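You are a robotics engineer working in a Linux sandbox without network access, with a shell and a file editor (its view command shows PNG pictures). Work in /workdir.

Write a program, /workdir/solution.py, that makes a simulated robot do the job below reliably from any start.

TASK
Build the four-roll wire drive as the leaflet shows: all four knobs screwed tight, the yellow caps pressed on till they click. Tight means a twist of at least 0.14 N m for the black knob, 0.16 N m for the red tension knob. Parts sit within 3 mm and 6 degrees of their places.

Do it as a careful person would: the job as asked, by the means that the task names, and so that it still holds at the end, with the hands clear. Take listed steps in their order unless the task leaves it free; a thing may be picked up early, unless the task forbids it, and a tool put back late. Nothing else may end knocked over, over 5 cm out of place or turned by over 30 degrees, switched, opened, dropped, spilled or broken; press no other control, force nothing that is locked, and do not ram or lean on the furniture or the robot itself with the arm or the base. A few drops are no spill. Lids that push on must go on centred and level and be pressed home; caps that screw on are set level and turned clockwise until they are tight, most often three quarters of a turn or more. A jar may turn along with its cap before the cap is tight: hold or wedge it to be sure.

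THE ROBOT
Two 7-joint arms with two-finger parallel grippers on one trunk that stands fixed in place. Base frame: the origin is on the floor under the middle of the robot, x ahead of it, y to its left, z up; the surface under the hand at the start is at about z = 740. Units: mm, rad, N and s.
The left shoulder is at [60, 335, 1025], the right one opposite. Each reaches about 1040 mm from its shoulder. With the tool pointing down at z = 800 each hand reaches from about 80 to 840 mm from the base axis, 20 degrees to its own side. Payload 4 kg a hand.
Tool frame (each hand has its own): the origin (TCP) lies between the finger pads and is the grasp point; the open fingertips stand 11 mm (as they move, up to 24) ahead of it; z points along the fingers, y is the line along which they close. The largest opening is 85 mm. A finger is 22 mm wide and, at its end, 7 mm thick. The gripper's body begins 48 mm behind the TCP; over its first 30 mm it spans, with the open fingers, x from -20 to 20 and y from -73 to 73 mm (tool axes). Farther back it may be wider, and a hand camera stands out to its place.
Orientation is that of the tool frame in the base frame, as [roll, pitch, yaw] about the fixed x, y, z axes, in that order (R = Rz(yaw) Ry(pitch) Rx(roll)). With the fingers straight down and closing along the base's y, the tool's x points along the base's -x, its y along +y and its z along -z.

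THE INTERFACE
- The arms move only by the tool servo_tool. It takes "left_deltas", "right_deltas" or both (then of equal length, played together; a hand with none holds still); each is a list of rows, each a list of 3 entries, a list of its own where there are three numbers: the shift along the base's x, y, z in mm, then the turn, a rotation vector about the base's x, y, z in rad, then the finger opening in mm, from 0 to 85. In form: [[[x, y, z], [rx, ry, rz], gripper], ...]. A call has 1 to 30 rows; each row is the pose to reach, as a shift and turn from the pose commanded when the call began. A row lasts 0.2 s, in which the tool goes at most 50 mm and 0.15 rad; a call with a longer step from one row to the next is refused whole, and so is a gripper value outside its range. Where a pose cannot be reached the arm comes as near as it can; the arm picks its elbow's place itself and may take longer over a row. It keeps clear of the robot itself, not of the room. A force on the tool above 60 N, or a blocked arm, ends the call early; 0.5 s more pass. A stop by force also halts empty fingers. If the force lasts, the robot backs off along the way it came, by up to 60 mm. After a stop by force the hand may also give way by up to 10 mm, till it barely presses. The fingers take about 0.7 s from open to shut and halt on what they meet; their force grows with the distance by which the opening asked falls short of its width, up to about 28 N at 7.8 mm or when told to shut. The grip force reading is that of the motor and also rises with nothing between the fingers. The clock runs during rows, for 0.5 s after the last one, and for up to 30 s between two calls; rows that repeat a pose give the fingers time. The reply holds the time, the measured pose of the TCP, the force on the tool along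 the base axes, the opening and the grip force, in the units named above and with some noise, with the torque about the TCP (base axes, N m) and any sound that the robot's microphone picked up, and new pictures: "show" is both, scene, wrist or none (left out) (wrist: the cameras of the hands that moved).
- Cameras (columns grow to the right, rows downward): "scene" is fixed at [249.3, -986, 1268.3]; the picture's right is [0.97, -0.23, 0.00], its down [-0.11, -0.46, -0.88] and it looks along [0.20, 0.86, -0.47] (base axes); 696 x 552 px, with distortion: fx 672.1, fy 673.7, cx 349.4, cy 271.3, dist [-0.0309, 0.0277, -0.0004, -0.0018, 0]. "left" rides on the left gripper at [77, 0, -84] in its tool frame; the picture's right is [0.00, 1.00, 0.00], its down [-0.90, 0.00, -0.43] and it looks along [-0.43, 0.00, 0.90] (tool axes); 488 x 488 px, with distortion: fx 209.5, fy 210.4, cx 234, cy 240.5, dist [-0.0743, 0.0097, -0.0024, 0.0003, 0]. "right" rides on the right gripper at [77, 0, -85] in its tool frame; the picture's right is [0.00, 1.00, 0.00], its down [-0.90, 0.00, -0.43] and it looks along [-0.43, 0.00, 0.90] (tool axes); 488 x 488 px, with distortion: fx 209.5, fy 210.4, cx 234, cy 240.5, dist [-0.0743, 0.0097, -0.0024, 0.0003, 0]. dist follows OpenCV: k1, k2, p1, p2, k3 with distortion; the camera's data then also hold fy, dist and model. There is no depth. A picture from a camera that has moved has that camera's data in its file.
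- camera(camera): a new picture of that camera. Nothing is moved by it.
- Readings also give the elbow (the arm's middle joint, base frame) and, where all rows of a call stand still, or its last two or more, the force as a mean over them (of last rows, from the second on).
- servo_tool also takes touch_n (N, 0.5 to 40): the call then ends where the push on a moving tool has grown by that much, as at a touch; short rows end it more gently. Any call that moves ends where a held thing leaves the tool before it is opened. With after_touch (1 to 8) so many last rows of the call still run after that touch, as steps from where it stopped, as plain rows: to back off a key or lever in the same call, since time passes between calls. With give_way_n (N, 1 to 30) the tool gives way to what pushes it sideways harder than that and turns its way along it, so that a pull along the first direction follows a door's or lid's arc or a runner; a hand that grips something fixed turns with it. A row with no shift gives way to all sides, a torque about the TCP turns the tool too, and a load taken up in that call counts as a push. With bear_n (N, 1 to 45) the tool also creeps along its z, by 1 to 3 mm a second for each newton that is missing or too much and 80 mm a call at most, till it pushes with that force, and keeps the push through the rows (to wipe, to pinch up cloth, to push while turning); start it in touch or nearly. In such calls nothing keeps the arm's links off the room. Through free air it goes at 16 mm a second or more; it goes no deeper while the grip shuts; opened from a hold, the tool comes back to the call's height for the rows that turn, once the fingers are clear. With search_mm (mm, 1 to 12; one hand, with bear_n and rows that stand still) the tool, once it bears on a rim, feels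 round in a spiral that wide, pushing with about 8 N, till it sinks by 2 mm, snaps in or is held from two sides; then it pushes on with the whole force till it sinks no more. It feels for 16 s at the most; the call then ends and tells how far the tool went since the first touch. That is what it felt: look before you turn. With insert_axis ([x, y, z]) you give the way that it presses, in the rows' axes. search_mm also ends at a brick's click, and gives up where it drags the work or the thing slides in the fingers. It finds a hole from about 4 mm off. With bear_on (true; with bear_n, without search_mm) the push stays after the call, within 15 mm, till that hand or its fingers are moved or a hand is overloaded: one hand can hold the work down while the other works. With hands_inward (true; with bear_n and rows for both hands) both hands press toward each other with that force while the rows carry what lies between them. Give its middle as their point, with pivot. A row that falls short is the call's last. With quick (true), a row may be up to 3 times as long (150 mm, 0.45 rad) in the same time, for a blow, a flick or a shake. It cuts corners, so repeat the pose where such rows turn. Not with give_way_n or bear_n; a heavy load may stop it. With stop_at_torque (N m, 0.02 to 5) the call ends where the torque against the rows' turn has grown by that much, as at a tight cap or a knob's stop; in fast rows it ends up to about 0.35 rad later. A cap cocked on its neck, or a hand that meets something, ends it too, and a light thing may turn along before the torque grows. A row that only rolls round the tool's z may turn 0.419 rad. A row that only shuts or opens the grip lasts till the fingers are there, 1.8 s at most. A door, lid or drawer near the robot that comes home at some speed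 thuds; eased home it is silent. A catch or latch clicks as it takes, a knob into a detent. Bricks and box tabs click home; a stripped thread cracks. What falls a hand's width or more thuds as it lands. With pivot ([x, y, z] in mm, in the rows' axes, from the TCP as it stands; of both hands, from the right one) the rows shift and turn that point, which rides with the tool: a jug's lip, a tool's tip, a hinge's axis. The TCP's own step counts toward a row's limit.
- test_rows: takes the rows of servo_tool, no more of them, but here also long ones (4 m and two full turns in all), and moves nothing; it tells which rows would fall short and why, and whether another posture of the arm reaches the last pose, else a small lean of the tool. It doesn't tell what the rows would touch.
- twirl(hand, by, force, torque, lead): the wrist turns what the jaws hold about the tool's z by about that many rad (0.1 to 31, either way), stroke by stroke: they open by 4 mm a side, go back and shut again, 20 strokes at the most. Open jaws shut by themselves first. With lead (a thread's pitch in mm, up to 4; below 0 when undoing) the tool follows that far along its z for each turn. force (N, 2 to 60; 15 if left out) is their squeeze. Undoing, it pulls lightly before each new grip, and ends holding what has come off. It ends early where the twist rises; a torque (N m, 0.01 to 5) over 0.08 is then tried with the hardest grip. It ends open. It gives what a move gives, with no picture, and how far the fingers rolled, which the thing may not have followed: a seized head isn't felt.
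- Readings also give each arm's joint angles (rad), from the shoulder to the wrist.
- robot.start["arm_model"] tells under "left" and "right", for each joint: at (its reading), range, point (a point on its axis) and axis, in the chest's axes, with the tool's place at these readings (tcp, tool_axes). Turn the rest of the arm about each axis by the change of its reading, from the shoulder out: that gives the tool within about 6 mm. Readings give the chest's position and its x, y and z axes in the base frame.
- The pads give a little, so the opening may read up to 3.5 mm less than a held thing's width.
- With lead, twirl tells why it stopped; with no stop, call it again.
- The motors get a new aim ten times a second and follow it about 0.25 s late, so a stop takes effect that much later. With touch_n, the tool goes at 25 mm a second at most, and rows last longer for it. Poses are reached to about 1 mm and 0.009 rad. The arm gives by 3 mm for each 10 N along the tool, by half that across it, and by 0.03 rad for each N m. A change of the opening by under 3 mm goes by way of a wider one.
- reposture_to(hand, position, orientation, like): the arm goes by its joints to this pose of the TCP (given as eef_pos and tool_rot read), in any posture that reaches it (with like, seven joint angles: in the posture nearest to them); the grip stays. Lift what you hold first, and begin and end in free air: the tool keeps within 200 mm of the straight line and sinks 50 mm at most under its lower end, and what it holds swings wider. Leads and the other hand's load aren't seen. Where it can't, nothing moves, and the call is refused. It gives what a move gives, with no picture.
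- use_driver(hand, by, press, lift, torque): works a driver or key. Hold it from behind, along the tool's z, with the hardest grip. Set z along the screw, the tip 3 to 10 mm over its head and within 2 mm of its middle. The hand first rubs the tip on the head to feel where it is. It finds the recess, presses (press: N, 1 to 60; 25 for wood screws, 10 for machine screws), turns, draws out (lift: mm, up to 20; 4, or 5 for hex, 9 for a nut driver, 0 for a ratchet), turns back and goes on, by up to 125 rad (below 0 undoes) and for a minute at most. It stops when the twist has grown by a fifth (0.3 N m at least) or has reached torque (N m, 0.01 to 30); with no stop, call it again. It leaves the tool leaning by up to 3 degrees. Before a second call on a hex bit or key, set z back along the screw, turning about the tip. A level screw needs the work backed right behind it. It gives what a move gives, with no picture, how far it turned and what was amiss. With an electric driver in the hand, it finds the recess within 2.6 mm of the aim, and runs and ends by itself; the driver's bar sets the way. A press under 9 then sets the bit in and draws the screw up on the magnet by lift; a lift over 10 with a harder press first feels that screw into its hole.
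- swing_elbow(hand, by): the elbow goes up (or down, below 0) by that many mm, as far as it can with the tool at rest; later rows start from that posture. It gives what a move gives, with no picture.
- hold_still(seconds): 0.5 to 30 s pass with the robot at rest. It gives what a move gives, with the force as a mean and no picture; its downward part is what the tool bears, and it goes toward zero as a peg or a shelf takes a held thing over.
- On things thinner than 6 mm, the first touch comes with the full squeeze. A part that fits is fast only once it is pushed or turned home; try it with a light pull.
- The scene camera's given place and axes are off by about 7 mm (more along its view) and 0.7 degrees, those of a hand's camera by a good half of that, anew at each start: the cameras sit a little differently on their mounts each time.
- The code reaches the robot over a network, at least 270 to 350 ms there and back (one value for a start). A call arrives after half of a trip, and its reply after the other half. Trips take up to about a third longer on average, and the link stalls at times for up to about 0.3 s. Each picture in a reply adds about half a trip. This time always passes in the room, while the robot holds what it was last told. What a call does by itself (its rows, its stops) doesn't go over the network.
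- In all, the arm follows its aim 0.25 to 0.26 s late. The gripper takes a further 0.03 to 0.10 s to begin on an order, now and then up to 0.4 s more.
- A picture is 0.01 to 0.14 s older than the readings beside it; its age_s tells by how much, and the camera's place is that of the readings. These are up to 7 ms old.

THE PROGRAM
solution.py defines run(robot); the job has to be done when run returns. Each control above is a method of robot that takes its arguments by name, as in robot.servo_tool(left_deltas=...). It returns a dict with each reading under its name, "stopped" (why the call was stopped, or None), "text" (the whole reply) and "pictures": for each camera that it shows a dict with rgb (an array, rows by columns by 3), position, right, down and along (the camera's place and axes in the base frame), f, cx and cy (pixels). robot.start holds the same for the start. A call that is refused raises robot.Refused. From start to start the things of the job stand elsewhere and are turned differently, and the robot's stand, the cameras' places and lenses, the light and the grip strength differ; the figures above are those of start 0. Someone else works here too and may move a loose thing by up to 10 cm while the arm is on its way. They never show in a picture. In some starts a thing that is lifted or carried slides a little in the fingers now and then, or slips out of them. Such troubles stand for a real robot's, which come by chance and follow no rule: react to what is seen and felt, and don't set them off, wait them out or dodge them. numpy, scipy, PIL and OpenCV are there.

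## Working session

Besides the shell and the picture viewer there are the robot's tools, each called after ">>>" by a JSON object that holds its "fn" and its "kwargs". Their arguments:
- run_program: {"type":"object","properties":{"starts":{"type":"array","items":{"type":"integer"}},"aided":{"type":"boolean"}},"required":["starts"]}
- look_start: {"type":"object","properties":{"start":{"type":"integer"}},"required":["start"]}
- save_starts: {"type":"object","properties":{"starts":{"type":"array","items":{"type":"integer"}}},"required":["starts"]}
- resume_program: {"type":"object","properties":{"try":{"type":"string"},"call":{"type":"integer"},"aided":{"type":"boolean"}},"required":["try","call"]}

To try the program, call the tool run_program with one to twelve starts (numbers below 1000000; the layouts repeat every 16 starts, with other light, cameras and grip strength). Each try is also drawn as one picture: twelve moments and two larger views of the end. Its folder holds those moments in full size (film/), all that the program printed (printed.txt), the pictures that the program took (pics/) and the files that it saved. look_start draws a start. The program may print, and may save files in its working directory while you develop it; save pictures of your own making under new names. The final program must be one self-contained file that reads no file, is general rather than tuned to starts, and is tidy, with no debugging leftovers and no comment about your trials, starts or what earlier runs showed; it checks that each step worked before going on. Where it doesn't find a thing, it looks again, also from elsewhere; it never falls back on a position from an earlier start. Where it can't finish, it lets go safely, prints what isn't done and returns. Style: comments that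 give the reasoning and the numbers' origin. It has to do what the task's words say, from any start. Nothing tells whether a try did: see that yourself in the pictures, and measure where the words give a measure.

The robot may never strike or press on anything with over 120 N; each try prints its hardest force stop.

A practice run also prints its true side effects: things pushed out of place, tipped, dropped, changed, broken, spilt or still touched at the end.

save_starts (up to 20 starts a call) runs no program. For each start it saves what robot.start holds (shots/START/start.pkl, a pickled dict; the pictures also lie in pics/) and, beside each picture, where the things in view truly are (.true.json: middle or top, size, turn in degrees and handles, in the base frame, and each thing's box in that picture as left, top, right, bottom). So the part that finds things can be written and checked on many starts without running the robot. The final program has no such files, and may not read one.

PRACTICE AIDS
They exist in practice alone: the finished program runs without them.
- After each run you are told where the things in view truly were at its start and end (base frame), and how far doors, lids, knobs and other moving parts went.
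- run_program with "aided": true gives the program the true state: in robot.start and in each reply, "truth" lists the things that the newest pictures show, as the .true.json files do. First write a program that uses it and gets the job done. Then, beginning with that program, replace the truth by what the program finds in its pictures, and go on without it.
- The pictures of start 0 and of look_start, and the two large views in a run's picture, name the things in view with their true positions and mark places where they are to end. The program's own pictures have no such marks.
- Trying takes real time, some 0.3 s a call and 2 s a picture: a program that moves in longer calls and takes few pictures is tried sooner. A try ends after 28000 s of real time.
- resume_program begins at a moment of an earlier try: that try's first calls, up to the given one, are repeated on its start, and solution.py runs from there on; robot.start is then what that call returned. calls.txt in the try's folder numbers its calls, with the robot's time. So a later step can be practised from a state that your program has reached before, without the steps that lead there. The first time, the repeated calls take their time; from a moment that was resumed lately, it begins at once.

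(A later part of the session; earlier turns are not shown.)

```bash
cd /workdir; ls; ls dev dev/src; wc -l dev/src/*.py; cat dev/build.sh; cat dev/ex9.py
```

```text
__pycache__
dev
pics
runs
shots
show_truth.py
solution.py
start0
dev:
SOL
before.txt
build.sh
cache.py
col.py
cols.pkl
det.sh
ed.py
ex1.py
ex2.py
ex3.py
ex4.py
ex5.py
ex6.py
ex7.py
ex8.py
ex9.py
fit2.py
fit3.py
fitplate.py
head.py
hook.py
lg.sh
lib0.py
mont.py
mos.pkl
o1.txt
o2.txt
off.py
parts.pkl
parts0.pkl
parts6.pkl
plate0.pkl
plate1.pkl
sm.py
src
src_v010
src_v014
st.sh
t_a.py
t_cal.py
t_cap.py
t_col.py
t_col2.py
t_col3.py
t_col4.py
t_det.py
t_h.py
t_h2.py
t_leaf.py
t_m.py
t_mos.py
t_pl.py
t_plan.py
t_px.py
t_r.py
t_rev.py
t_rise.py
t_sat.py
t_sh.py
t_slip.py
t_stray.py
t_v.py
t_x.py

dev/src:
00_head.py
10_geometry.py
20_shapes.py
30_gripper.py
40_vision.py
50_hand.py
60_bench.py
65_finder.py
70_plan.py
80_job.py
   22 dev/src/00_head.py
  152 dev/src/10_geometry.py
  150 dev/src/20_shapes.py
   35 dev/src/30_gripper.py
  281 dev/src/40_vision.py
  219 dev/src/50_hand.py
  216 dev/src/60_bench.py
  211 dev/src/65_finder.py
  221 dev/src/70_plan.py
  342 dev/src/80_job.py
 1849 total
#!/bin/bash
# usage: build.sh [extra files...]  -> solution.py with the harness;  build.sh final -> clean
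cd /workdir/dev
if [ "$1" = final ]; then cat src/*.py | grep -v '# DEV$' > ../solution.py; else cat src/*.py "$@" hook.py > ../solution.py; fi
python3 -m py_compile ../solution.py && wc -l ../solution.py

# dev harness: lets parts go over the plate, to exercise the recovery
LIMIT = 2200
_carry = Builder.carry
def _dropping(self, hand, target, height, exact=False):
    load = hand.load
    if not hasattr(self, 'rng'):
        self.rng = np.random.default_rng(int(self.hands[0].robot.start['pictures']['left']['rgb'].sum()))
        pick = self.rng.choice(18, 7, replace=False).tolist()
        self.todo, self.back = set(pick[1:]), {pick[0]}; log('DROPS', sorted(self.todo), self.back)
    n = len(self.bench.fitted)
    if exact and n in self.back:
        self.back.clear(); _carry(self, hand, target, height, exact); raise Setback('harness put back')
    if exact and n in self.todo:
        self.todo.remove(n)
        goal = moved(target @ load.grip, EZ * height)
        path = Planner(self.bench).route(hand, goal)
        local = np.array([apply(self.bench.to_plate @ p @ inverse(load.grip), load.part.kind.middle) for p in path])
        over = np.flatnonzero((np.abs(local[:, 0]) < 60) & (np.abs(local[:, 1]) < 120))
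        step = np.r_[np.linalg.norm(np.diff(local, axis=0), axis=1), 0][over] + 6
        i = self.rng.choice(over, p=step / step.sum())
        path = (path + [goal] * 6)[:i + 5]
        if len(path) > 25:
            hand.follow(path[:-25]); path = path[-25:]
        rows = hand.rows(path)
        for r in rows[f'{hand.name}_deltas'][-4:]: r[2] = min(85.0, hand.gap + 6)
        hand.opening = r[2]
        hand.take(hand.robot.servo_tool(**rows), path[-1])
        hand.opening = 0; hand.follow([hand.aim] * 4, show='wrist')
        log('DROP', local[i].round(), [(apply(self.bench.to_plate, t['centre']).round().tolist(), t.get('tilt')) for t in hand.reply.get('truth', []) if t['name'] == load.part.kind.name])
        raise Setback('harness drop')
    return _carry(self, hand, target, height, exact)
Builder.carry = _dropping
MAX_TRIES = 7
```

```bash
cd /workdir/dev; cat src/80_job.py
```

```text
# ------------------------------------------------------------------ the job

# Where the left camera looks from, counted from the plate's middle: place, heading and lean.
# The right one mirrors it. Slanted views from several sides fix the cameras' mounts.
PLUMB = (0, 0, 0)
CLOSE_UPS = [((-120, 190, 200), -2.6, (0, -0.35, 0)), ((0, 130, 190), -1.57, (-0.5, 0, 0))]
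SURVEY = [((x, y, 260), 0, PLUMB) for x, y in ((-120, 150), (120, 150), (120, 380), (-120, 380))]
TURNED_SURVEY = [((x, y, 260), 1.2, PLUMB)
                 for x, y in ((-150, 480), (90, 480), (90, 230), (-150, 230))]
AHEAD = (450, 0, 900)       # the middle of what the hands reach, well over the bench
PARKED = (260, 600, 1000)   # the left hand's place while the right one works
MAX_TRIES = 12              # for one part; turning it over and passing it across take up to three

PITCH = 1                   # of the knobs' M6 threads,
THREAD = 6                  # which take hold this far over the seat
FIRST_STROKE = 4.0          # rad, the most that one call can turn about an axis beside the TCP
FLAT = np.pi / 3            # from one side of the black knob to the next
MAX_STROKES = 14            # twice as many as the thread is long


class Builder:
    """Carries out the steps and checks each."""

    def __init__(self, robot):
        self.hands = [Hand(robot, name) for name in ("left", "right")]
        self.bench = self.finder = None
        self.shifts = itertools.cycle(40 * np.c_[circle(5), np.zeros(5)] + 30 * EX)

    def tour(self, middle, stops):
        """The views of both hands from a list of stops."""
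        views = []
        for eye, heading, lean in stops:
            paths = {}
            for hand in self.hands:
                mirror = np.array([1, hand.side, 1])
                rot = tool_axes(hand.side * heading, hand.side * mirror * lean)
                goal = pose_of(middle + mirror * eye - rot @ CAMERA[:3, 3], rot)
                hand.opening = WIDE_OPEN
                paths[hand] = self.route(hand, goal)
            check(play(paths, show="wrist"))
            views += [hand.view for hand in self.hands]
        return views

    def route(self, hand, goal):
        """A hand's path to a goal, with a last row to settle. It stays high till there is a map."""
        path = Planner(self.bench).route(hand, goal) if self.bench else hand.line(hand.aim, goal)
        return path + [goal]

    def find_work(self):
        """Finds the plate, calibrates both cameras on it and finds the parts."""
        first_views = [hand.view for hand in self.hands]
        plate = find_plate(first_views)
        if plate is None:
            plate = find_plate(self.tour(AHEAD, SURVEY))
        if plate is None:
            raise Setback("the base plate is not in sight")
        views = self.tour(plate[:3, 3], CLOSE_UPS + SURVEY)
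        self.bench = Bench(calibrate(self.hands, plate, first_views + views), views)
        self.finder = Finder(self.bench)
        self.finder.take_stock(views)
        note('bench', plate=self.bench.plate, cams=[(h.mount, h.gain, h.palette) for h in self.hands], loose=[(KINDS.index(p.kind), p.pose) for p in self.bench.loose])  # DEV
        log('stock', len(self.bench.loose), [k.name for k in self.bench.missing()])  # DEV

    def search(self, kind):
        """Looks for a part of this kind on the plate, and over the bench from new places."""
        middle, shift = self.bench.plate[:3, 3], next(self.shifts)
        views = self.tour(middle, CLOSE_UPS)
        for stops in (SURVEY, TURNED_SURVEY):
            views += self.tour(middle + shift, stops)
            note('search', kind=KINDS.index(kind), count=len(views), fitted=len(self.bench.fitted))  # DEV
            self.finder.take_stock(views, StraySearch(self.bench, kind, views).find())
            [log('STRAY', p.middle.round(1), round(tilt_of(p.pose), 2), round(p.merit), truth_near(p.middle)) for p in self.bench.loose if self.bench.is_stray(p)]  # DEV
            log('stock', len(self.bench.loose + self.bench.fitted), [k.name for k in self.bench.missing()])  # DEV
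            if not self.bench.missing():
                break

    def parking(self, hand):
        """A hand's path to its place at the side; none if it is there."""
        goal = pose_of(np.multiply(PARKED, (1, hand.side, 1)), tool_axes(0))
        return self.route(hand, goal) if apart(goal, hand.aim)[0] > 10 else []

    def travel(self, hand, goal, **options):
        """Takes a hand to a goal, while the other one gets out of its way."""
        other, = set(self.hands) - {hand}
        away, path = self.parking(other), self.route(hand, goal)
        head_start = max(len(away) - len(path), 4) if away else 0
        check(play({other: away, hand: [hand.aim] * head_start + path}, **options))
        if any(apart(hand.pose, goal) > (3, 0.03)):
            check(hand.move(goal, **options))
        if any(apart(hand.pose, goal) > (5, 0.05)):
            raise Setback("the arm fell short")

    def approach(self, part, seat, failed):
        """Takes a hand over a part and measures it from there. Gives the move that grips it."""
        move = Planner(self.bench, part).plan(part, seat, self.hands, failed)
        for _ in range(4):
            hand = move.hand
            hand.opening = move.opening
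            log('plan', hand.name, round(move.cost), move.direct, 'part', part.middle.round(1), round(tilt_of(part.pose), 2), 'to', move.release[:3, 3].round(), np.round(hand.stance(move.grasp), 2), np.round(hand.stance(move.release), 2))  # DEV
            failed.append(move)     # until it has worked
            self.travel(hand, move.hover, show="wrist")
            if not self.finder.review(part, hand.view):
                log('review', DEV.best and '%.2f %.2f' % (DEV.best.colour, DEV.best.edges), truth_near(part.middle))  # DEV
                raise Setback("it is no longer where it was seen")
            failed.pop()
            log('seen', part.middle.round(1), round(tilt_of(part.pose), 2), 'score %.2f %.2f' % (DEV.best.colour, DEV.best.edges), truth_near(part.middle))  # DEV
            move = Planner(self.bench, part).plan(part, seat, self.hands, failed)
            if move.hand is hand and all(apart(move.hover, hand.aim) < (25, 0.6)):
                return move
        raise Setback("the views of it do not agree")

    def grip(self, move):
        """Takes hold of a part from just over it."""
        hand = move.hand
        hand.opening = move.opening
        if any(apart(move.hover, hand.aim) > (3, 0.05)):
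            check(hand.move(move.hover))
        if hand.lower(move.grasp, 12, stride=10) > 3:
            raise Setback("the fingers met something on their way down")
        hand.opening = 0
        check(hand.follow([hand.aim]))
        if abs(hand.gap - move.load.handle.width) > 3:
            raise Setback("the fingers did not close on it as they should")
        x, _, z = apply(inverse(move.grasp), hand.pose[:3, 3])      # the pads centre it along y
        hand.load = replace(move.load, grip=move.load.grip @ pose_of((x, 0, z)))
        self.bench.loose.remove(move.load.part)

    def carry(self, hand, target, height, exact=False):
        """Takes the held part to a height over a pose and sees how it sits in the fingers.

        Gives the tool's pose at which the part is at that pose.
        """
        load, grip = hand.load, hand.load.grip
        self.travel(hand, moved(target @ grip, EZ * height), show="wrist")
        if not hand.holds():
            raise Setback("it slipped out of the fingers")
        if not hand.measure_grip() and exact:
            raise Setback("it sits askew in the fingers")
        if not load.part.kind.period:       # a round part need not be turned back
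            target = target @ pose_of(rot=turn(EZ * yaw_of(grip @ inverse(load.grip))))
        return target @ load.grip

    def set_down(self, hand, target):
        """Puts the held part down at a pose, and sees how it came to lie."""
        load = hand.load
        hand.lower(self.carry(hand, target, 20), 5)
        part = Part(load.part.kind, hand.pose @ inverse(load.grip))
        hand.let_go()
        if self.finder.review(part, hand.view):
            self.bench.loose.append(part)
        log('down', part.middle.round(1), round(tilt_of(part.pose), 2), truth_near(part.middle))  # DEV

    def insert(self, hand, goal, short):
        """Lowers the held part onto its pin or into its socket, to so far short of the goal."""
        entry = hand.load.part.kind.entry
        check(hand.move(at_height(goal, min(goal[2, 3] + entry + 4, hand.aim[2, 3]))))
        goal = moved(goal, EZ * short)
        for _ in range(3):
            # Aiming 1 mm deeper makes up for the arm's play.
            if hand.lower(at_height(hand.aim, goal[2, 3] - 1), 7) > 3.5 and hand.holds():
                hand.follow([hand.aim] * 3, bear_n=9, search_mm=5)      # it stands on a rim
            if not hand.holds():
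                raise Setback("it slipped out of the fingers")
            left = (hand.pose - goal)[2, 3]
            log('left', left.round(1))  # DEV
            if left < 2.5:
                return
        if short + left > entry - 4:    # else it is on its pin, and can be pressed home
            raise Setback("it does not go onto its seat")

    def set_on(self, hand, target):
        """Takes the held part to its seat. A cap is pressed on, a knob started on its thread."""
        load, kind = hand.load, hand.load.part.kind
        goal = self.carry(hand, target, kind.entry + 10, exact=True)
        hand.clicked = False
        self.insert(hand, goal, THREAD if kind.twist else kind.drop)
        if kind.clicks and not hand.clicked:
            hand.follow([hand.aim] * 5, bear_n=15)      # about the most that the pads pass on
        if kind.twist:
            hand.load = None    # from here on it must not be lifted
            axis = (hand.aim @ inverse(load.grip))[:3, 3]
            check(hand.follow([turned_about(hand.aim, axis, turn(-EZ * angle))
                               for angle in np.linspace(0, FIRST_STROKE, MAX_ROWS)], bear_n=6))

    def assemble(self, move, seat):
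        """Fits the held part on its seat, lets go, and sees or feels that it is home."""
        hand, load = move.hand, move.hand.load
        kind = load.part.kind
        if not load.part.sits_on(seat):
            self.set_on(hand, move.target)
        hand.load = None
        if kind.twist:
            self.screw(hand, kind, seat)
        yaw = 0 if kind.period else yaw_of(inverse(seat) @ hand.pose @ inverse(load.grip))
        part = Part(kind, seat @ pose_of(rot=turn(EZ * yaw)))
        hand.let_go()
        note('placed', kind=KINDS.index(kind), pose=part.pose)  # DEV
        log('placed rise %.1f' % self.finder.rise(part, [hand.view]), '%.2f %.2f' % (DEV.best.colour, DEV.best.edges), truth_near(part.middle))  # DEV
        if abs(self.finder.rise(part, [hand.view])) > 2.5 or kind.clicks and not hand.clicked:
            self.press_home(hand, part)
        return part

    def press_home(self, hand, part):
        """Presses on a part with the fingertips, and feels whether its top is where it belongs."""
        kind = part.kind
        top = kind.handles[0].band[1]
        hand.opening = 14 if kind.entry > top else 0        # astride a pin that comes through
        tip = apply(part.pose, (*kind.handles[-1].at, top + fingertip(hand.opening)))
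        goal = pose_of(tip, tool_axes(yaw_of(self.bench.plate)))
        self.travel(hand, moved(goal, EZ * (kind.entry + 10)))
        left = hand.lower(moved(goal, -EZ * 10), 20) - 10   # the arm gives by 7 mm at that push
        log('PRESS', round(left, 1))  # DEV
        hand.move(moved(goal, EZ * HOVER), 25)
        if abs(left) > 2:
            raise Setback("it is not down on its seat")

    def screw(self, hand, kind, seat):
        """Turns a knob that is on its thread clockwise, stroke by stroke, until it is tight."""
        handle = kind.handles[0]
        centre, height = (seat @ grip_on(handle, 0, 0))[:3, 3], THREAD - 1

        def roll(opening, angle, sink=0, **options):
            hand.opening = opening
            path = [pose_of(centre + EZ * (height - share * sink),
                            tool_axes(yaw_of(hand.aim) + share * angle))
                    for share in np.linspace(0, 1, int(np.ceil(abs(angle) / ROW_ROLL)) + 1)]
            return hand.follow([hand.aim] + path, **options)

        def wind_up(limit):     # by whole flats, so that the pads meet two of them again
            check(roll(handle.width + 8, (limit - hand.roll) // FLAT * FLAT))

        for _ in range(MAX_STROKES):
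            wind_up(MAX_ROLL)
            angle = hand.roll + 2.5 * FLAT
            sink = min(height, PITCH * angle / (2 * np.pi))
            # A light grip, about 12 N, cannot harm the thread while a fast stroke comes to a stop.
            stopped = roll(handle.width - 4.5, -angle, sink, stop_at_torque=0.1)
            height -= sink
            if stopped or sink < PITCH / 2:     # a weak grip may slip without a stop
                wind_up(FLAT)
                if self.tighten(hand, kind.twist):
                    return
        raise Setback("it does not get tight")

    def tighten(self, hand, needed):
        """Turns on in small steps with the hardest grip. True if the twist reached what is needed.

        The twist is read at rest. It grows by about 0.02 N m a step, and one
        reading is good to 0.025 N m, so several are averaged. With a weak grip
        the pads begin to slip at about 0.21 N m.
        """
        hand.opening, twists = 0, []
        hand.follow([hand.aim])
        for step in range(16):
            hand.follow([moved(hand.aim, rot=turn(-EZ * 0.05))])
            twists.append(hand.reading("wrist_torque")[2])
            log('twists', np.round(twists, 2)) if step == 15 or step >= 2 and np.mean(twists[-3:]) > needed + 0.08 or step == 5 and np.mean(twists) < 0.04 else None  # DEV
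            if step >= 2 and np.mean(twists[-3:]) > needed + 0.08:
                return True
            if step == 5 and np.mean(twists) < 0.04:    # it still runs free
                return False
        return np.convolve(twists, np.full(5, 0.2)).max() > needed + 0.02

    def free_hands(self):
        """Brings both hands into free air, empty. What they hold goes back where it lay."""
        for hand in self.hands:
            if hand.holds():
                self.set_down(hand, hand.load.part.pose)
            elif hand.load or hand.aim[2, 3] < self.bench.plate[2, 3] + 100:
                hand.let_go()

    def advance(self, kind, seat, failed):
        """Makes the next move with a part of this kind. Gives the part if it is then fitted."""
        parts = [part for part in self.bench.loose if part.kind is kind]
        if not parts:
            raise Setback("none is in sight")
        # What has fallen on the plate may be in the way. The left seat comes first.
        part = max(parts, key=lambda part: (self.bench.is_stray(part), part.middle[1]))
        if part.sits_on(seat) and not kind.twist:
            part.pose = seat
            self.press_home(self.hands[int(seat[1, 3] < 0)], part)
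            self.bench.loose.remove(part)
            return part
        move = self.approach(part, seat, failed)
        failed.append(move)     # if it comes up again, it has not helped
        self.grip(move)
        if move.direct or part.sits_on(seat):
            return self.assemble(move, seat)
        self.set_down(move.hand, move.target)
        return None

    def install(self, kind, seat):
        """Fits a part of this kind on a seat. After a setback it starts over from a new survey."""
        failed, upset = [], False
        for _ in range(MAX_TRIES):
            log('=====', kind.name, seat[:3, 3].round(1))  # DEV
            try:
                if upset or kind in self.bench.missing():
                    self.free_hands()
                    self.search(kind)
                part, upset = self.advance(kind, seat, failed), False
            except Setback as setback:
                print(f"{kind.name}: {setback}")
                log('SETBACK', setback)  # DEV
                part, upset = None, True
            if part:
                self.bench.fitted.append(part)
                return
        raise Setback(f"the {kind.name} could not be fitted")

    def build(self):
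        """Does the leaflet's steps, and at last looks whether all is still in place."""
        self.find_work()
        for kind in KINDS:
            for seat in kind.seats:
                self.install(kind, self.bench.plate @ seat)
        views = self.tour(self.bench.plate[:3, 3], CLOSE_UPS[::-1])
        note('final')  # DEV
        log('final', [(round(self.finder.rise(part, views), 1), round(DEV.best.colour, 2), round(DEV.best.edges, 2)) for part in self.bench.fitted])  # DEV
        for part in self.bench.fitted:
            if abs(self.finder.rise(part, views)) > 3:
                raise Setback(f"the last look does not show a {part.kind.name} in its place")

    def withdraw(self):
        """Leaves both hands empty and clear of the work."""
        if self.bench:
            self.free_hands()
            for hand in self.hands:
                hand.follow(self.parking(hand))


def run(robot):
    builder, troubles = Builder(robot), []
    for step in (builder.build, builder.withdraw):
        try:
            step()
        except Setback as setback:
            troubles.append(str(setback))
    fitted = [part.kind for part in builder.bench.fitted] if builder.bench else []
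    troubles += [f"{len(kind.seats) - fitted.count(kind)} x {kind.name} not fitted"
                 for kind in KINDS if fitted.count(kind) < len(kind.seats)]
    print(f"Not done: {'; '.join(troubles)}." if troubles else "The wire drive is built.")
```

>>> {"fn": "run_program", "kwargs": {"starts": [2023,2016,2019,2020,2021,2027,2029,2031], "aided": true}}

```text
start 2023: the program ran to its end; ended at 1540 s after 409 calls; force stops 0; side effects: none; picture: runs/016_start2023/film.png
truly, at the start (base frame, mm): brass pinion middle [272.0, -178.0, 756.0], turned -52.0 degrees; white wire guide middle [528.0, 89.0, 768.0], turned 142.0 degrees; white gear middle [310.0, 304.0, 756.0], turned 89.0 degrees; grooved drive roll middle [227.0, 43.0, 752.0], turned -68.0 degrees; pressure arm middle [369.0, 417.0, 767.0], turned -158.0 degrees; black pressure roll middle [223.0, 281.0, 751.0], turned -104.0 degrees; brass wire guide middle [549.0, 379.0, 768.0], turned 109.0 degrees; white gear middle [552.0, -36.0, 756.0], turned -154.0 degrees; grooved drive roll middle [374.0, -313.0, 756.0], turned -178.0 degrees; pressure arm middle [380.0, -187.0, 767.0], turned 152.0 degrees; black pressure roll middle [229.0, -107.0, 752.0], turned -166.0 degrees; brass wire guide middle [291.0, 105.0, 768.0], turned 139.0 degrees; black knob middle [335.0, 74.0, 762.0], turned -154.0 degrees; yellow axle cap middle [285.0, 193.0, 758.0], turned 0.0 degrees; red tension knob middle [480.0, 382.0, 773.0], turned -58.0 degrees; black knob middle [338.0, -114.0, 762.0], turned 19.0 degrees
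truly, at the end (base frame, mm): brass pinion middle [410.0, 41.0, 806.0], turned -106.0 degrees; white wire guide middle [444.0, 41.0, 818.0], turned 90.0 degrees; white gear middle [424.0, 86.0, 806.0], turned 61.0 degrees; grooved drive roll middle [424.0, 86.0, 818.0], turned -140.0 degrees; pressure arm middle [464.0, 100.0, 817.0], turned 90.0 degrees; black pressure roll middle [463.0, 85.0, 818.0], turned -166.0 degrees; brass wire guide middle [444.0, 123.0, 818.0], turned 90.0 degrees; white gear middle [423.0, -4.0, 806.0], turned -108.0 degrees; grooved drive roll middle [423.0, -4.0, 818.0], turned -168.0 degrees; pressure arm middle [464.0, -18.0, 817.0], turned -90.0 degrees; black pressure roll middle [464.0, -4.0, 818.0], turned 177.0 degrees; black knob middle [423.0, 86.0, 836.0], turned -126.0 degrees; yellow axle cap middle [464.0, 86.0, 832.0], turned -30.0 degrees; red tension knob middle [464.0, 145.0, 835.0], turned 18.0 degrees; black knob middle [423.0, -4.0, 836.0], turned 67.0 degrees; yellow axle cap middle [464.0, -4.0, 832.0], turned 50.0 degrees
white gear: harness drop
brass pinion: harness put back
brass wire guide: harness drop
pressure arm: harness drop
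grooved drive roll: harness drop
black pressure roll: stopped in row 8 (right hand): the held thing left the tool
yellow axle cap: harness drop
red tension knob: harness drop
Not done: the last look does not show a black pressure roll in its place.

start 2016: the program ran to its end; ended at 1428 s after 362 calls; force stops 0; side effects: none; picture: runs/016_start2016/film.png
truly, at the start (base frame, mm): brass pinion middle [378.0, -41.0, 756.0], turned 178.0 degrees; white wire guide middle [410.0, 99.0, 768.0], turned 102.0 degrees; white gear middle [589.0, 196.0, 756.0], turned 36.0 degrees; grooved drive roll middle [372.0, -144.0, 756.0], turned 147.0 degrees; pressure arm middle [560.0, 310.0, 767.0], turned 71.0 degrees; black pressure roll middle [274.0, 91.0, 751.0], turned -28.0 degrees; brass wire guide middle [372.0, 321.0, 768.0], turned -176.0 degrees; white gear middle [459.0, -495.0, 746.0], turned 171.0 degrees; grooved drive roll middle [546.0, -342.0, 756.0], turned 87.0 degrees; pressure arm middle [572.0, -478.0, 763.0], turned -151.0 degrees; black pressure roll middle [440.0, -397.0, 756.0], turned -8.0 degrees; brass wire guide middle [295.0, -303.0, 768.0], turned 177.0 degrees; black knob middle [300.0, 206.0, 762.0], turned -150.0 degrees; yellow axle cap middle [264.0, -99.0, 748.0], turned -125.0 degrees; red tension knob middle [330.0, 72.0, 773.0], turned 109.0 degrees; black knob middle [272.0, -199.0, 753.0], turned 90.0 degrees
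truly, at the end (base frame, mm): brass pinion middle [462.0, -60.0, 806.0], turned -123.0 degrees; white wire guide middle [495.0, -60.0, 818.0], turned -90.0 degrees; white gear middle [475.0, -15.0, 806.0], turned 7.0 degrees; grooved drive roll middle [475.0, -15.0, 818.0], turned -153.0 degrees; pressure arm middle [516.0, 0.0, 817.0], turned 90.0 degrees; black pressure roll middle [516.0, -14.0, 818.0], turned -15.0 degrees; brass wire guide middle [495.0, 22.0, 818.0], turned -90.0 degrees; white gear middle [475.0, -105.0, 806.0], turned -144.0 degrees; grooved drive roll middle [475.0, -105.0, 818.0], turned 134.0 degrees; pressure arm middle [516.0, -119.0, 817.0], turned -90.0 degrees; black pressure roll middle [515.0, -105.0, 818.0], turned 39.0 degrees; brass wire guide middle [495.0, -141.0, 818.0], turned -90.0 degrees; black knob middle [475.0, -15.0, 836.0], turned -107.0 degrees; yellow axle cap middle [516.0, -14.0, 832.0], turned -139.0 degrees; red tension knob middle [516.0, 44.0, 835.0], turned 105.0 degrees; black knob middle [475.0, -105.0, 836.0], turned -6.0 degrees
brass wire guide: harness drop
brass wire guide: harness drop
white wire guide: harness drop
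grooved drive roll: harness drop
black pressure roll: harness drop
yellow axle cap: harness drop
black knob: harness put back
The wire drive is built.

start 2019: the program ran to its end; ended at 1475 s after 331 calls; force stops 0; side effects: none; picture: runs/016_start2019/film.png
truly, at the start (base frame, mm): brass pinion middle [457.0, 220.0, 756.0], turned 171.0 degrees; white wire guide middle [389.0, -376.0, 768.0], turned -146.0 degrees; white gear middle [578.0, 60.0, 756.0], turned -179.0 degrees; grooved drive roll middle [524.0, 207.0, 756.0], turned -137.0 degrees; pressure arm middle [626.0, 122.0, 767.0], turned 173.0 degrees; black pressure roll middle [420.0, 71.0, 756.0], turned -88.0 degrees; brass wire guide middle [664.0, 193.0, 768.0], turned -64.0 degrees; white gear middle [659.0, -134.0, 756.0], turned 79.0 degrees; grooved drive roll middle [626.0, -597.0, 746.0], turned 48.0 degrees; pressure arm middle [383.0, -518.0, 767.0], turned 160.0 degrees; black pressure roll middle [374.0, -236.0, 756.0], turned -109.0 degrees; brass wire guide middle [452.0, -327.0, 768.0], turned -16.0 degrees; black knob middle [312.0, 134.0, 753.0], turned 78.0 degrees; yellow axle cap middle [445.0, -157.0, 758.0], turned 164.0 degrees; red tension knob middle [666.0, 8.0, 773.0], turned -157.0 degrees; black knob middle [318.0, -338.0, 752.0], turned 166.0 degrees
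truly, at the end (base frame, mm): brass pinion middle [510.0, -160.0, 806.0], turned 91.0 degrees; white wire guide middle [543.0, -160.0, 818.0], turned -91.0 degrees; white gear middle [524.0, -116.0, 806.0], turned 149.0 degrees; grooved drive roll middle [524.0, -115.0, 818.0], turned -123.0 degrees; pressure arm middle [565.0, -101.0, 817.0], turned 89.0 degrees; black pressure roll middle [565.0, -115.0, 818.0], turned -116.0 degrees; brass wire guide middle [545.0, -78.0, 818.0], turned -90.0 degrees; white gear middle [523.0, -205.0, 806.0], turned 49.0 degrees; grooved drive roll middle [523.0, -205.0, 818.0], turned 107.0 degrees; pressure arm middle [564.0, -219.0, 817.0], turned -91.0 degrees; black pressure roll middle [564.0, -205.0, 818.0], turned -75.0 degrees; brass wire guide middle [542.0, -243.0, 818.0], turned -90.0 degrees; black knob middle [311.0, 137.0, 753.0], turned 78.0 degrees; yellow axle cap middle [565.0, -115.0, 832.0], turned -165.0 degrees; red tension knob middle [666.0, 8.0, 773.0], turned -157.0 degrees; black knob middle [318.0, -338.0, 752.0], turned 166.0 degrees
white gear: harness drop
brass pinion: the arm fell short
brass pinion: harness drop
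grooved drive roll: harness drop
black pressure roll: the arm fell short
black pressure roll: the arm fell short
black pressure roll: the arm fell short
black pressure roll: the arm fell short
black pressure roll: harness put back
yellow axle cap: harness drop
black knob: the arm fell short
black knob: the arm fell short
black knob: the arm fell short
black knob: the arm fell short
black knob: a move was refused: row 1 steps farther than a row can; nothing moved
black knob: the views of it do not agree
black knob: the views of it do not agree
Not done: the black knob could not be fitted; 2 x black knob not fitted; 2 x red tension knob not fitted.

start 2020: the program ran to its end; ended at 1252 s after 237 calls; force stops 0; side effects: none; picture: runs/016_start2020/film.png
truly, at the start (base frame, mm): brass pinion middle [386.0, -193.0, 755.0], turned -152.0 degrees; white wire guide middle [372.0, -108.0, 758.0], turned 46.0 degrees; white gear middle [582.0, 343.0, 756.0], turned 66.0 degrees; grooved drive roll middle [702.0, 157.0, 756.0], turned -145.0 degrees; pressure arm middle [511.0, 303.0, 767.0], turned 73.0 degrees; black pressure roll middle [379.0, 312.0, 752.0], turned -129.0 degrees; brass wire guide middle [472.0, -109.0, 768.0], turned 82.0 degrees; white gear middle [697.0, -55.0, 756.0], turned 151.0 degrees; grooved drive roll middle [446.0, -34.0, 756.0], turned -154.0 degrees; pressure arm middle [649.0, -255.0, 767.0], turned -90.0 degrees; black pressure roll middle [667.0, -360.0, 752.0], turned -37.0 degrees; brass wire guide middle [415.0, 26.0, 768.0], turned -179.0 degrees; black knob middle [771.0, 299.0, 752.0], turned -132.0 degrees; yellow axle cap middle [700.0, 379.0, 758.0], turned -107.0 degrees; red tension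 knob middle [658.0, 467.0, 763.0], turned -38.0 degrees; black knob middle [747.0, -165.0, 753.0], turned -86.0 degrees
truly, at the end (base frame, mm): brass pinion middle [561.0, 40.0, 806.0], turned -95.0 degrees; white wire guide middle [596.0, 35.0, 821.0], turned 91.0 degrees; white gear middle [575.0, 84.0, 806.0], turned 17.0 degrees; grooved drive roll middle [590.0, 68.0, 821.0], turned -17.0 degrees; pressure arm middle [616.0, 99.0, 817.0], turned 90.0 degrees; black pressure roll middle [379.0, 312.0, 752.0], turned -130.0 degrees; brass wire guide middle [595.0, -42.0, 818.0], turned 90.0 degrees; white gear middle [575.0, -5.0, 806.0], turned 175.0 degrees; grooved drive roll middle [568.0, 116.0, 814.0], turned 71.0 degrees; pressure arm middle [616.0, -19.0, 817.0], turned -90.0 degrees; black pressure roll middle [667.0, -361.0, 752.0], turned -37.0 degrees; brass wire guide middle [596.0, 129.0, 815.0], turned -90.0 degrees; black knob middle [771.0, 299.0, 752.0], turned -132.0 degrees; yellow axle cap middle [700.0, 379.0, 758.0], turned -107.0 degrees; red tension knob middle [658.0, 467.0, 763.0], turned -38.0 degrees; black knob middle [747.0, -165.0, 753.0], turned -86.0 degrees
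white gear: harness drop
white gear: harness drop
brass wire guide: harness drop
pressure arm: it is no longer where it was seen
grooved drive roll: harness drop
grooved drive roll: there is no room to grip it
grooved drive roll: it is not down on its seat
grooved drive roll: it is not down on its seat
grooved drive roll: it is not down on its seat
grooved drive roll: there is no room to grip it
grooved drive roll: there is no room to grip it
Not done: the grooved drive roll could not be fitted; 2 x grooved drive roll not fitted; 2 x black pressure roll not fitted; 2 x yellow axle cap not fitted; 2 x black knob not fitted; 2 x red tension knob not fitted.

start 2021: the program ran to its end; ended at 619 s after 115 calls; force stops 0; side effects: none; picture: runs/016_start2021/film.png
truly, at the start (base frame, mm): brass pinion middle [553.0, 37.0, 756.0], turned 51.0 degrees; white wire guide middle [263.0, -230.0, 768.0], turned 110.0 degrees; white gear middle [576.0, 261.0, 754.0], turned 132.0 degrees; grooved drive roll middle [246.0, 311.0, 756.0], turned 38.0 degrees; pressure arm middle [525.0, 407.0, 764.0], turned 106.0 degrees; black pressure roll middle [391.0, 396.0, 751.0], turned -94.0 degrees; brass wire guide middle [425.0, 155.0, 768.0], turned -108.0 degrees; white gear middle [324.0, -221.0, 756.0], turned 58.0 degrees; grooved drive roll middle [406.0, -433.0, 746.0], turned 66.0 degrees; pressure arm middle [491.0, -379.0, 767.0], turned 54.0 degrees; black pressure roll middle [324.0, -365.0, 756.0], turned 88.0 degrees; brass wire guide middle [252.0, -68.0, 768.0], turned -117.0 degrees; black knob middle [593.0, -27.0, 753.0], turned -92.0 degrees; yellow axle cap middle [279.0, -9.0, 758.0], turned 17.0 degrees; red tension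 knob middle [418.0, 338.0, 773.0], turned -167.0 degrees; black knob middle [403.0, -241.0, 762.0], turned -163.0 degrees
truly, at the end (base frame, mm): brass pinion middle [411.0, -10.0, 806.0], turned 105.0 degrees; white wire guide middle [453.0, -13.0, 817.0], turned 84.0 degrees; white gear middle [425.0, 35.0, 806.0], turned -146.0 degrees; grooved drive roll middle [246.0, 311.0, 756.0], turned 38.0 degrees; pressure arm middle [525.0, 407.0, 764.0], turned 106.0 degrees; black pressure roll middle [391.0, 396.0, 751.0], turned -94.0 degrees; brass wire guide middle [445.0, 73.0, 818.0], turned -90.0 degrees; white gear middle [425.0, -55.0, 806.0], turned 88.0 degrees; grooved drive roll middle [406.0, -433.0, 746.0], turned 66.0 degrees; pressure arm middle [491.0, -380.0, 767.0], turned 54.0 degrees; black pressure roll middle [324.0, -365.0, 756.0], turned 88.0 degrees; brass wire guide middle [445.0, -92.0, 818.0], turned -90.0 degrees; black knob middle [593.0, -27.0, 753.0], turned -92.0 degrees; yellow axle cap middle [279.0, -9.0, 758.0], turned 17.0 degrees; red tension knob middle [418.0, 338.0, 773.0], turned -167.0 degrees; black knob middle [403.0, -241.0, 762.0], turned -163.0 degrees
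white gear: harness drop
brass pinion: harness drop
white wire guide: harness drop
white wire guide: there is no room to grip it
white wire guide: there is no room to grip it
white wire guide: there is no room to grip it
white wire guide: there is no room to grip it
white wire guide: there is no room to grip it
white wire guide: there is no room to grip it
Not done: the white wire guide could not be fitted; 1 x white wire guide not fitted; 2 x pressure arm not fitted; 2 x grooved drive roll not fitted; 2 x black pressure roll not fitted; 2 x yellow axle cap not fitted; 2 x black knob not fitted; 2 x red tension knob not fitted.

start 2027: the program ran to its end; ended at 1022 s after 241 calls; force stops 0; side effects: none; picture: runs/016_start2027/film.png
truly, at the start (base frame, mm): brass pinion middle [604.0, -181.0, 756.0], turned 130.0 degrees; white wire guide middle [381.0, -312.0, 768.0], turned -99.0 degrees; white gear middle [286.0, 194.0, 755.0], turned 177.0 degrees; grooved drive roll middle [628.0, 186.0, 753.0], turned 29.0 degrees; pressure arm middle [420.0, 97.0, 767.0], turned -84.0 degrees; black pressure roll middle [498.0, 214.0, 756.0], turned -156.0 degrees; brass wire guide middle [571.0, -44.0, 768.0], turned -29.0 degrees; white gear middle [358.0, -541.0, 746.0], turned 88.0 degrees; grooved drive roll middle [329.0, -453.0, 756.0], turned -116.0 degrees; pressure arm middle [566.0, -387.0, 767.0], turned 77.0 degrees; black pressure roll middle [474.0, -329.0, 756.0], turned 113.0 degrees; brass wire guide middle [268.0, 36.0, 758.0], turned 19.0 degrees; black knob middle [511.0, 347.0, 752.0], turned -88.0 degrees; yellow axle cap middle [399.0, -72.0, 758.0], turned 173.0 degrees; red tension knob middle [425.0, 209.0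, 773.0], turned -91.0 degrees; black knob middle [658.0, -483.0, 754.0], turned -92.0 degrees
truly, at the end (base frame, mm): brass pinion middle [461.0, -110.0, 806.0], turned 138.0 degrees; white wire guide middle [495.0, -110.0, 818.0], turned -90.0 degrees; white gear middle [475.0, -65.0, 806.0], turned 147.0 degrees; grooved drive roll middle [474.0, -65.0, 818.0], turned 84.0 degrees; pressure arm middle [516.0, -51.0, 817.0], turned 90.0 degrees; black pressure roll middle [493.0, 218.0, 756.0], turned -149.0 degrees; brass wire guide middle [495.0, -192.0, 818.0], turned -90.0 degrees; white gear middle [475.0, -154.0, 806.0], turned 117.0 degrees; grooved drive roll middle [475.0, -155.0, 818.0], turned 4.0 degrees; pressure arm middle [516.0, -168.0, 817.0], turned -90.0 degrees; black pressure roll middle [474.0, -329.0, 756.0], turned 113.0 degrees; brass wire guide middle [495.0, -27.0, 818.0], turned 90.0 degrees; yellow axle cap middle [399.0, -72.0, 758.0], turned 173.0 degrees; red tension knob middle [425.0, 209.0, 773.0], turned -91.0 degrees; black knob middle [658.0, -483.0, 754.0], turned -92.0 degrees; yellow axle cap middle [318.0, 21.0, 758.0], turned -177.0 degrees
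white gear: the fingers met something on their way down
brass pinion: harness drop
brass wire guide: harness drop
grooved drive roll: harness put back
grooved drive roll: harness drop
black pressure roll: the arm fell short
black pressure roll: the arm fell short
black pressure roll: the arm fell short
black pressure roll: the arm fell short
black pressure roll: the arm fell short
black pressure roll: the arm fell short
black pressure roll: the arm fell short
Not done: the black pressure roll could not be fitted; 2 x black pressure roll not fitted; 2 x yellow axle cap not fitted; 2 x black knob not fitted; 2 x red tension knob not fitted.

start 2029: the program ran to its end; ended at 1385 s after 348 calls; force stops 0; side effects: none; picture: runs/016_start2029/film.png
truly, at the start (base frame, mm): brass pinion middle [458.0, -62.0, 756.0], turned 93.0 degrees; white wire guide middle [397.0, 208.0, 768.0], turned -105.0 degrees; white gear middle [698.0, 147.0, 756.0], turned 38.0 degrees; grooved drive roll middle [373.0, 6.0, 751.0], turned -57.0 degrees; pressure arm middle [729.0, 291.0, 766.0], turned 0.0 degrees; black pressure roll middle [547.0, 260.0, 756.0], turned -46.0 degrees; brass wire guide middle [459.0, 177.0, 768.0], turned 118.0 degrees; white gear middle [689.0, -73.0, 756.0], turned 178.0 degrees; grooved drive roll middle [658.0, -362.0, 756.0], turned 149.0 degrees; pressure arm middle [677.0, -287.0, 767.0], turned -157.0 degrees; black pressure roll middle [383.0, -325.0, 753.0], turned 147.0 degrees; brass wire guide middle [423.0, 146.0, 768.0], turned 16.0 degrees; black knob middle [747.0, 50.0, 753.0], turned 89.0 degrees; yellow axle cap middle [601.0, 378.0, 748.0], turned -165.0 degrees; red tension knob middle [593.0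, 127.0, 773.0], turned 80.0 degrees; black knob middle [468.0, -171.0, 762.0], turned -119.0 degrees
truly, at the end (base frame, mm): brass pinion middle [561.0, -59.0, 806.0], turned 8.0 degrees; white wire guide middle [596.0, -59.0, 818.0], turned -90.0 degrees; white gear middle [575.0, -15.0, 806.0], turned 12.0 degrees; grooved drive roll middle [576.0, -15.0, 818.0], turned -173.0 degrees; pressure arm middle [615.0, 0.0, 817.0], turned 90.0 degrees; black pressure roll middle [616.0, -14.0, 818.0], turned -91.0 degrees; brass wire guide middle [596.0, 22.0, 818.0], turned 91.0 degrees; white gear middle [575.0, -104.0, 806.0], turned 102.0 degrees; grooved drive roll middle [575.0, -105.0, 818.0], turned 105.0 degrees; pressure arm middle [616.0, -119.0, 817.0], turned -90.0 degrees; black pressure roll middle [616.0, -105.0, 818.0], turned 177.0 degrees; brass wire guide middle [595.0, -141.0, 818.0], turned 90.0 degrees; black knob middle [575.0, -14.0, 836.0], turned 150.0 degrees; yellow axle cap middle [615.0, -14.0, 832.0], turned 86.0 degrees; red tension knob middle [616.0, 44.0, 835.0], turned 63.0 degrees; black knob middle [575.0, -104.0, 836.0], turned -60.0 degrees
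white gear: harness drop
brass pinion: harness drop
pressure arm: harness drop
grooved drive roll: harness drop
grooved drive roll: harness drop
black pressure roll: stopped in row 13 (right hand): the held thing left the tool
yellow axle cap: harness put back
yellow axle cap: harness drop
The wire drive is built.

start 2031: the program ran to its end; ended at 1021 s after 199 calls; force stops 0; side effects: none; picture: runs/016_start2031/film.png
truly, at the start (base frame, mm): brass pinion middle [588.0, -297.0, 756.0], turned 121.0 degrees; white wire guide middle [646.0, -152.0, 768.0], turned -158.0 degrees; white gear middle [547.0, 207.0, 756.0], turned 165.0 degrees; grooved drive roll middle [639.0, 271.0, 756.0], turned 150.0 degrees; pressure arm middle [375.0, 190.0, 767.0], turned -168.0 degrees; black pressure roll middle [432.0, -24.0, 756.0], turned 55.0 degrees; brass wire guide middle [396.0, 148.0, 768.0], turned 15.0 degrees; white gear middle [759.0, -362.0, 746.0], turned 143.0 degrees; grooved drive roll middle [486.0, -280.0, 756.0], turned -178.0 degrees; pressure arm middle [517.0, -494.0, 767.0], turned 128.0 degrees; black pressure roll middle [374.0, -156.0, 756.0], turned -34.0 degrees; brass wire guide middle [325.0, -144.0, 758.0], turned 91.0 degrees; black knob middle [532.0, 56.0, 762.0], turned -92.0 degrees; yellow axle cap middle [628.0, 110.0, 758.0], turned 120.0 degrees; red tension knob middle [697.0, 50.0, 751.0], turned 94.0 degrees; black knob middle [464.0, -338.0, 762.0], turned 108.0 degrees
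truly, at the end (base frame, mm): brass pinion middle [511.0, -110.0, 806.0], turned 151.0 degrees; white wire guide middle [545.0, -109.0, 818.0], turned -90.0 degrees; white gear middle [524.0, -65.0, 806.0], turned 120.0 degrees; grooved drive roll middle [168.0, 100.0, 52.0], turned 104.0 degrees; pressure arm middle [565.0, -51.0, 817.0], turned 90.0 degrees; black pressure roll middle [432.0, -24.0, 756.0], turned 55.0 degrees; brass wire guide middle [545.0, -27.0, 818.0], turned 89.0 degrees; white gear middle [524.0, -155.0, 806.0], turned 158.0 degrees; grooved drive roll middle [524.0, -65.0, 818.0], turned -164.0 degrees; pressure arm middle [565.0, -169.0, 817.0], turned -90.0 degrees; black pressure roll middle [374.0, -156.0, 756.0], turned -34.0 degrees; brass wire guide middle [545.0, -192.0, 818.0], turned -90.0 degrees; black knob middle [514.0, 63.0, 764.0], turned -79.0 degrees; yellow axle cap middle [628.0, 110.0, 758.0], turned 120.0 degrees; red tension knob middle [697.0, 50.0, 751.0], turned 94.0 degrees; black knob middle [464.0, -338.0, 762.0], turned 108.0 degrees
brass wire guide: harness put back
brass wire guide: harness drop
pressure arm: harness drop
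grooved drive roll: harness drop
grooved drive roll: none is in sight
grooved drive roll: none is in sight
grooved drive roll: none is in sight
grooved drive roll: none is in sight
grooved drive roll: none is in sight
grooved drive roll: a move was refused: row 1 steps farther than a row can; nothing moved
grooved drive roll: none is in sight
Not done: the grooved drive roll could not be fitted; 1 x grooved drive roll not fitted; 2 x black pressure roll not fitted; 2 x yellow axle cap not fitted; 2 x black knob not fitted; 2 x red tension knob not fitted.
```

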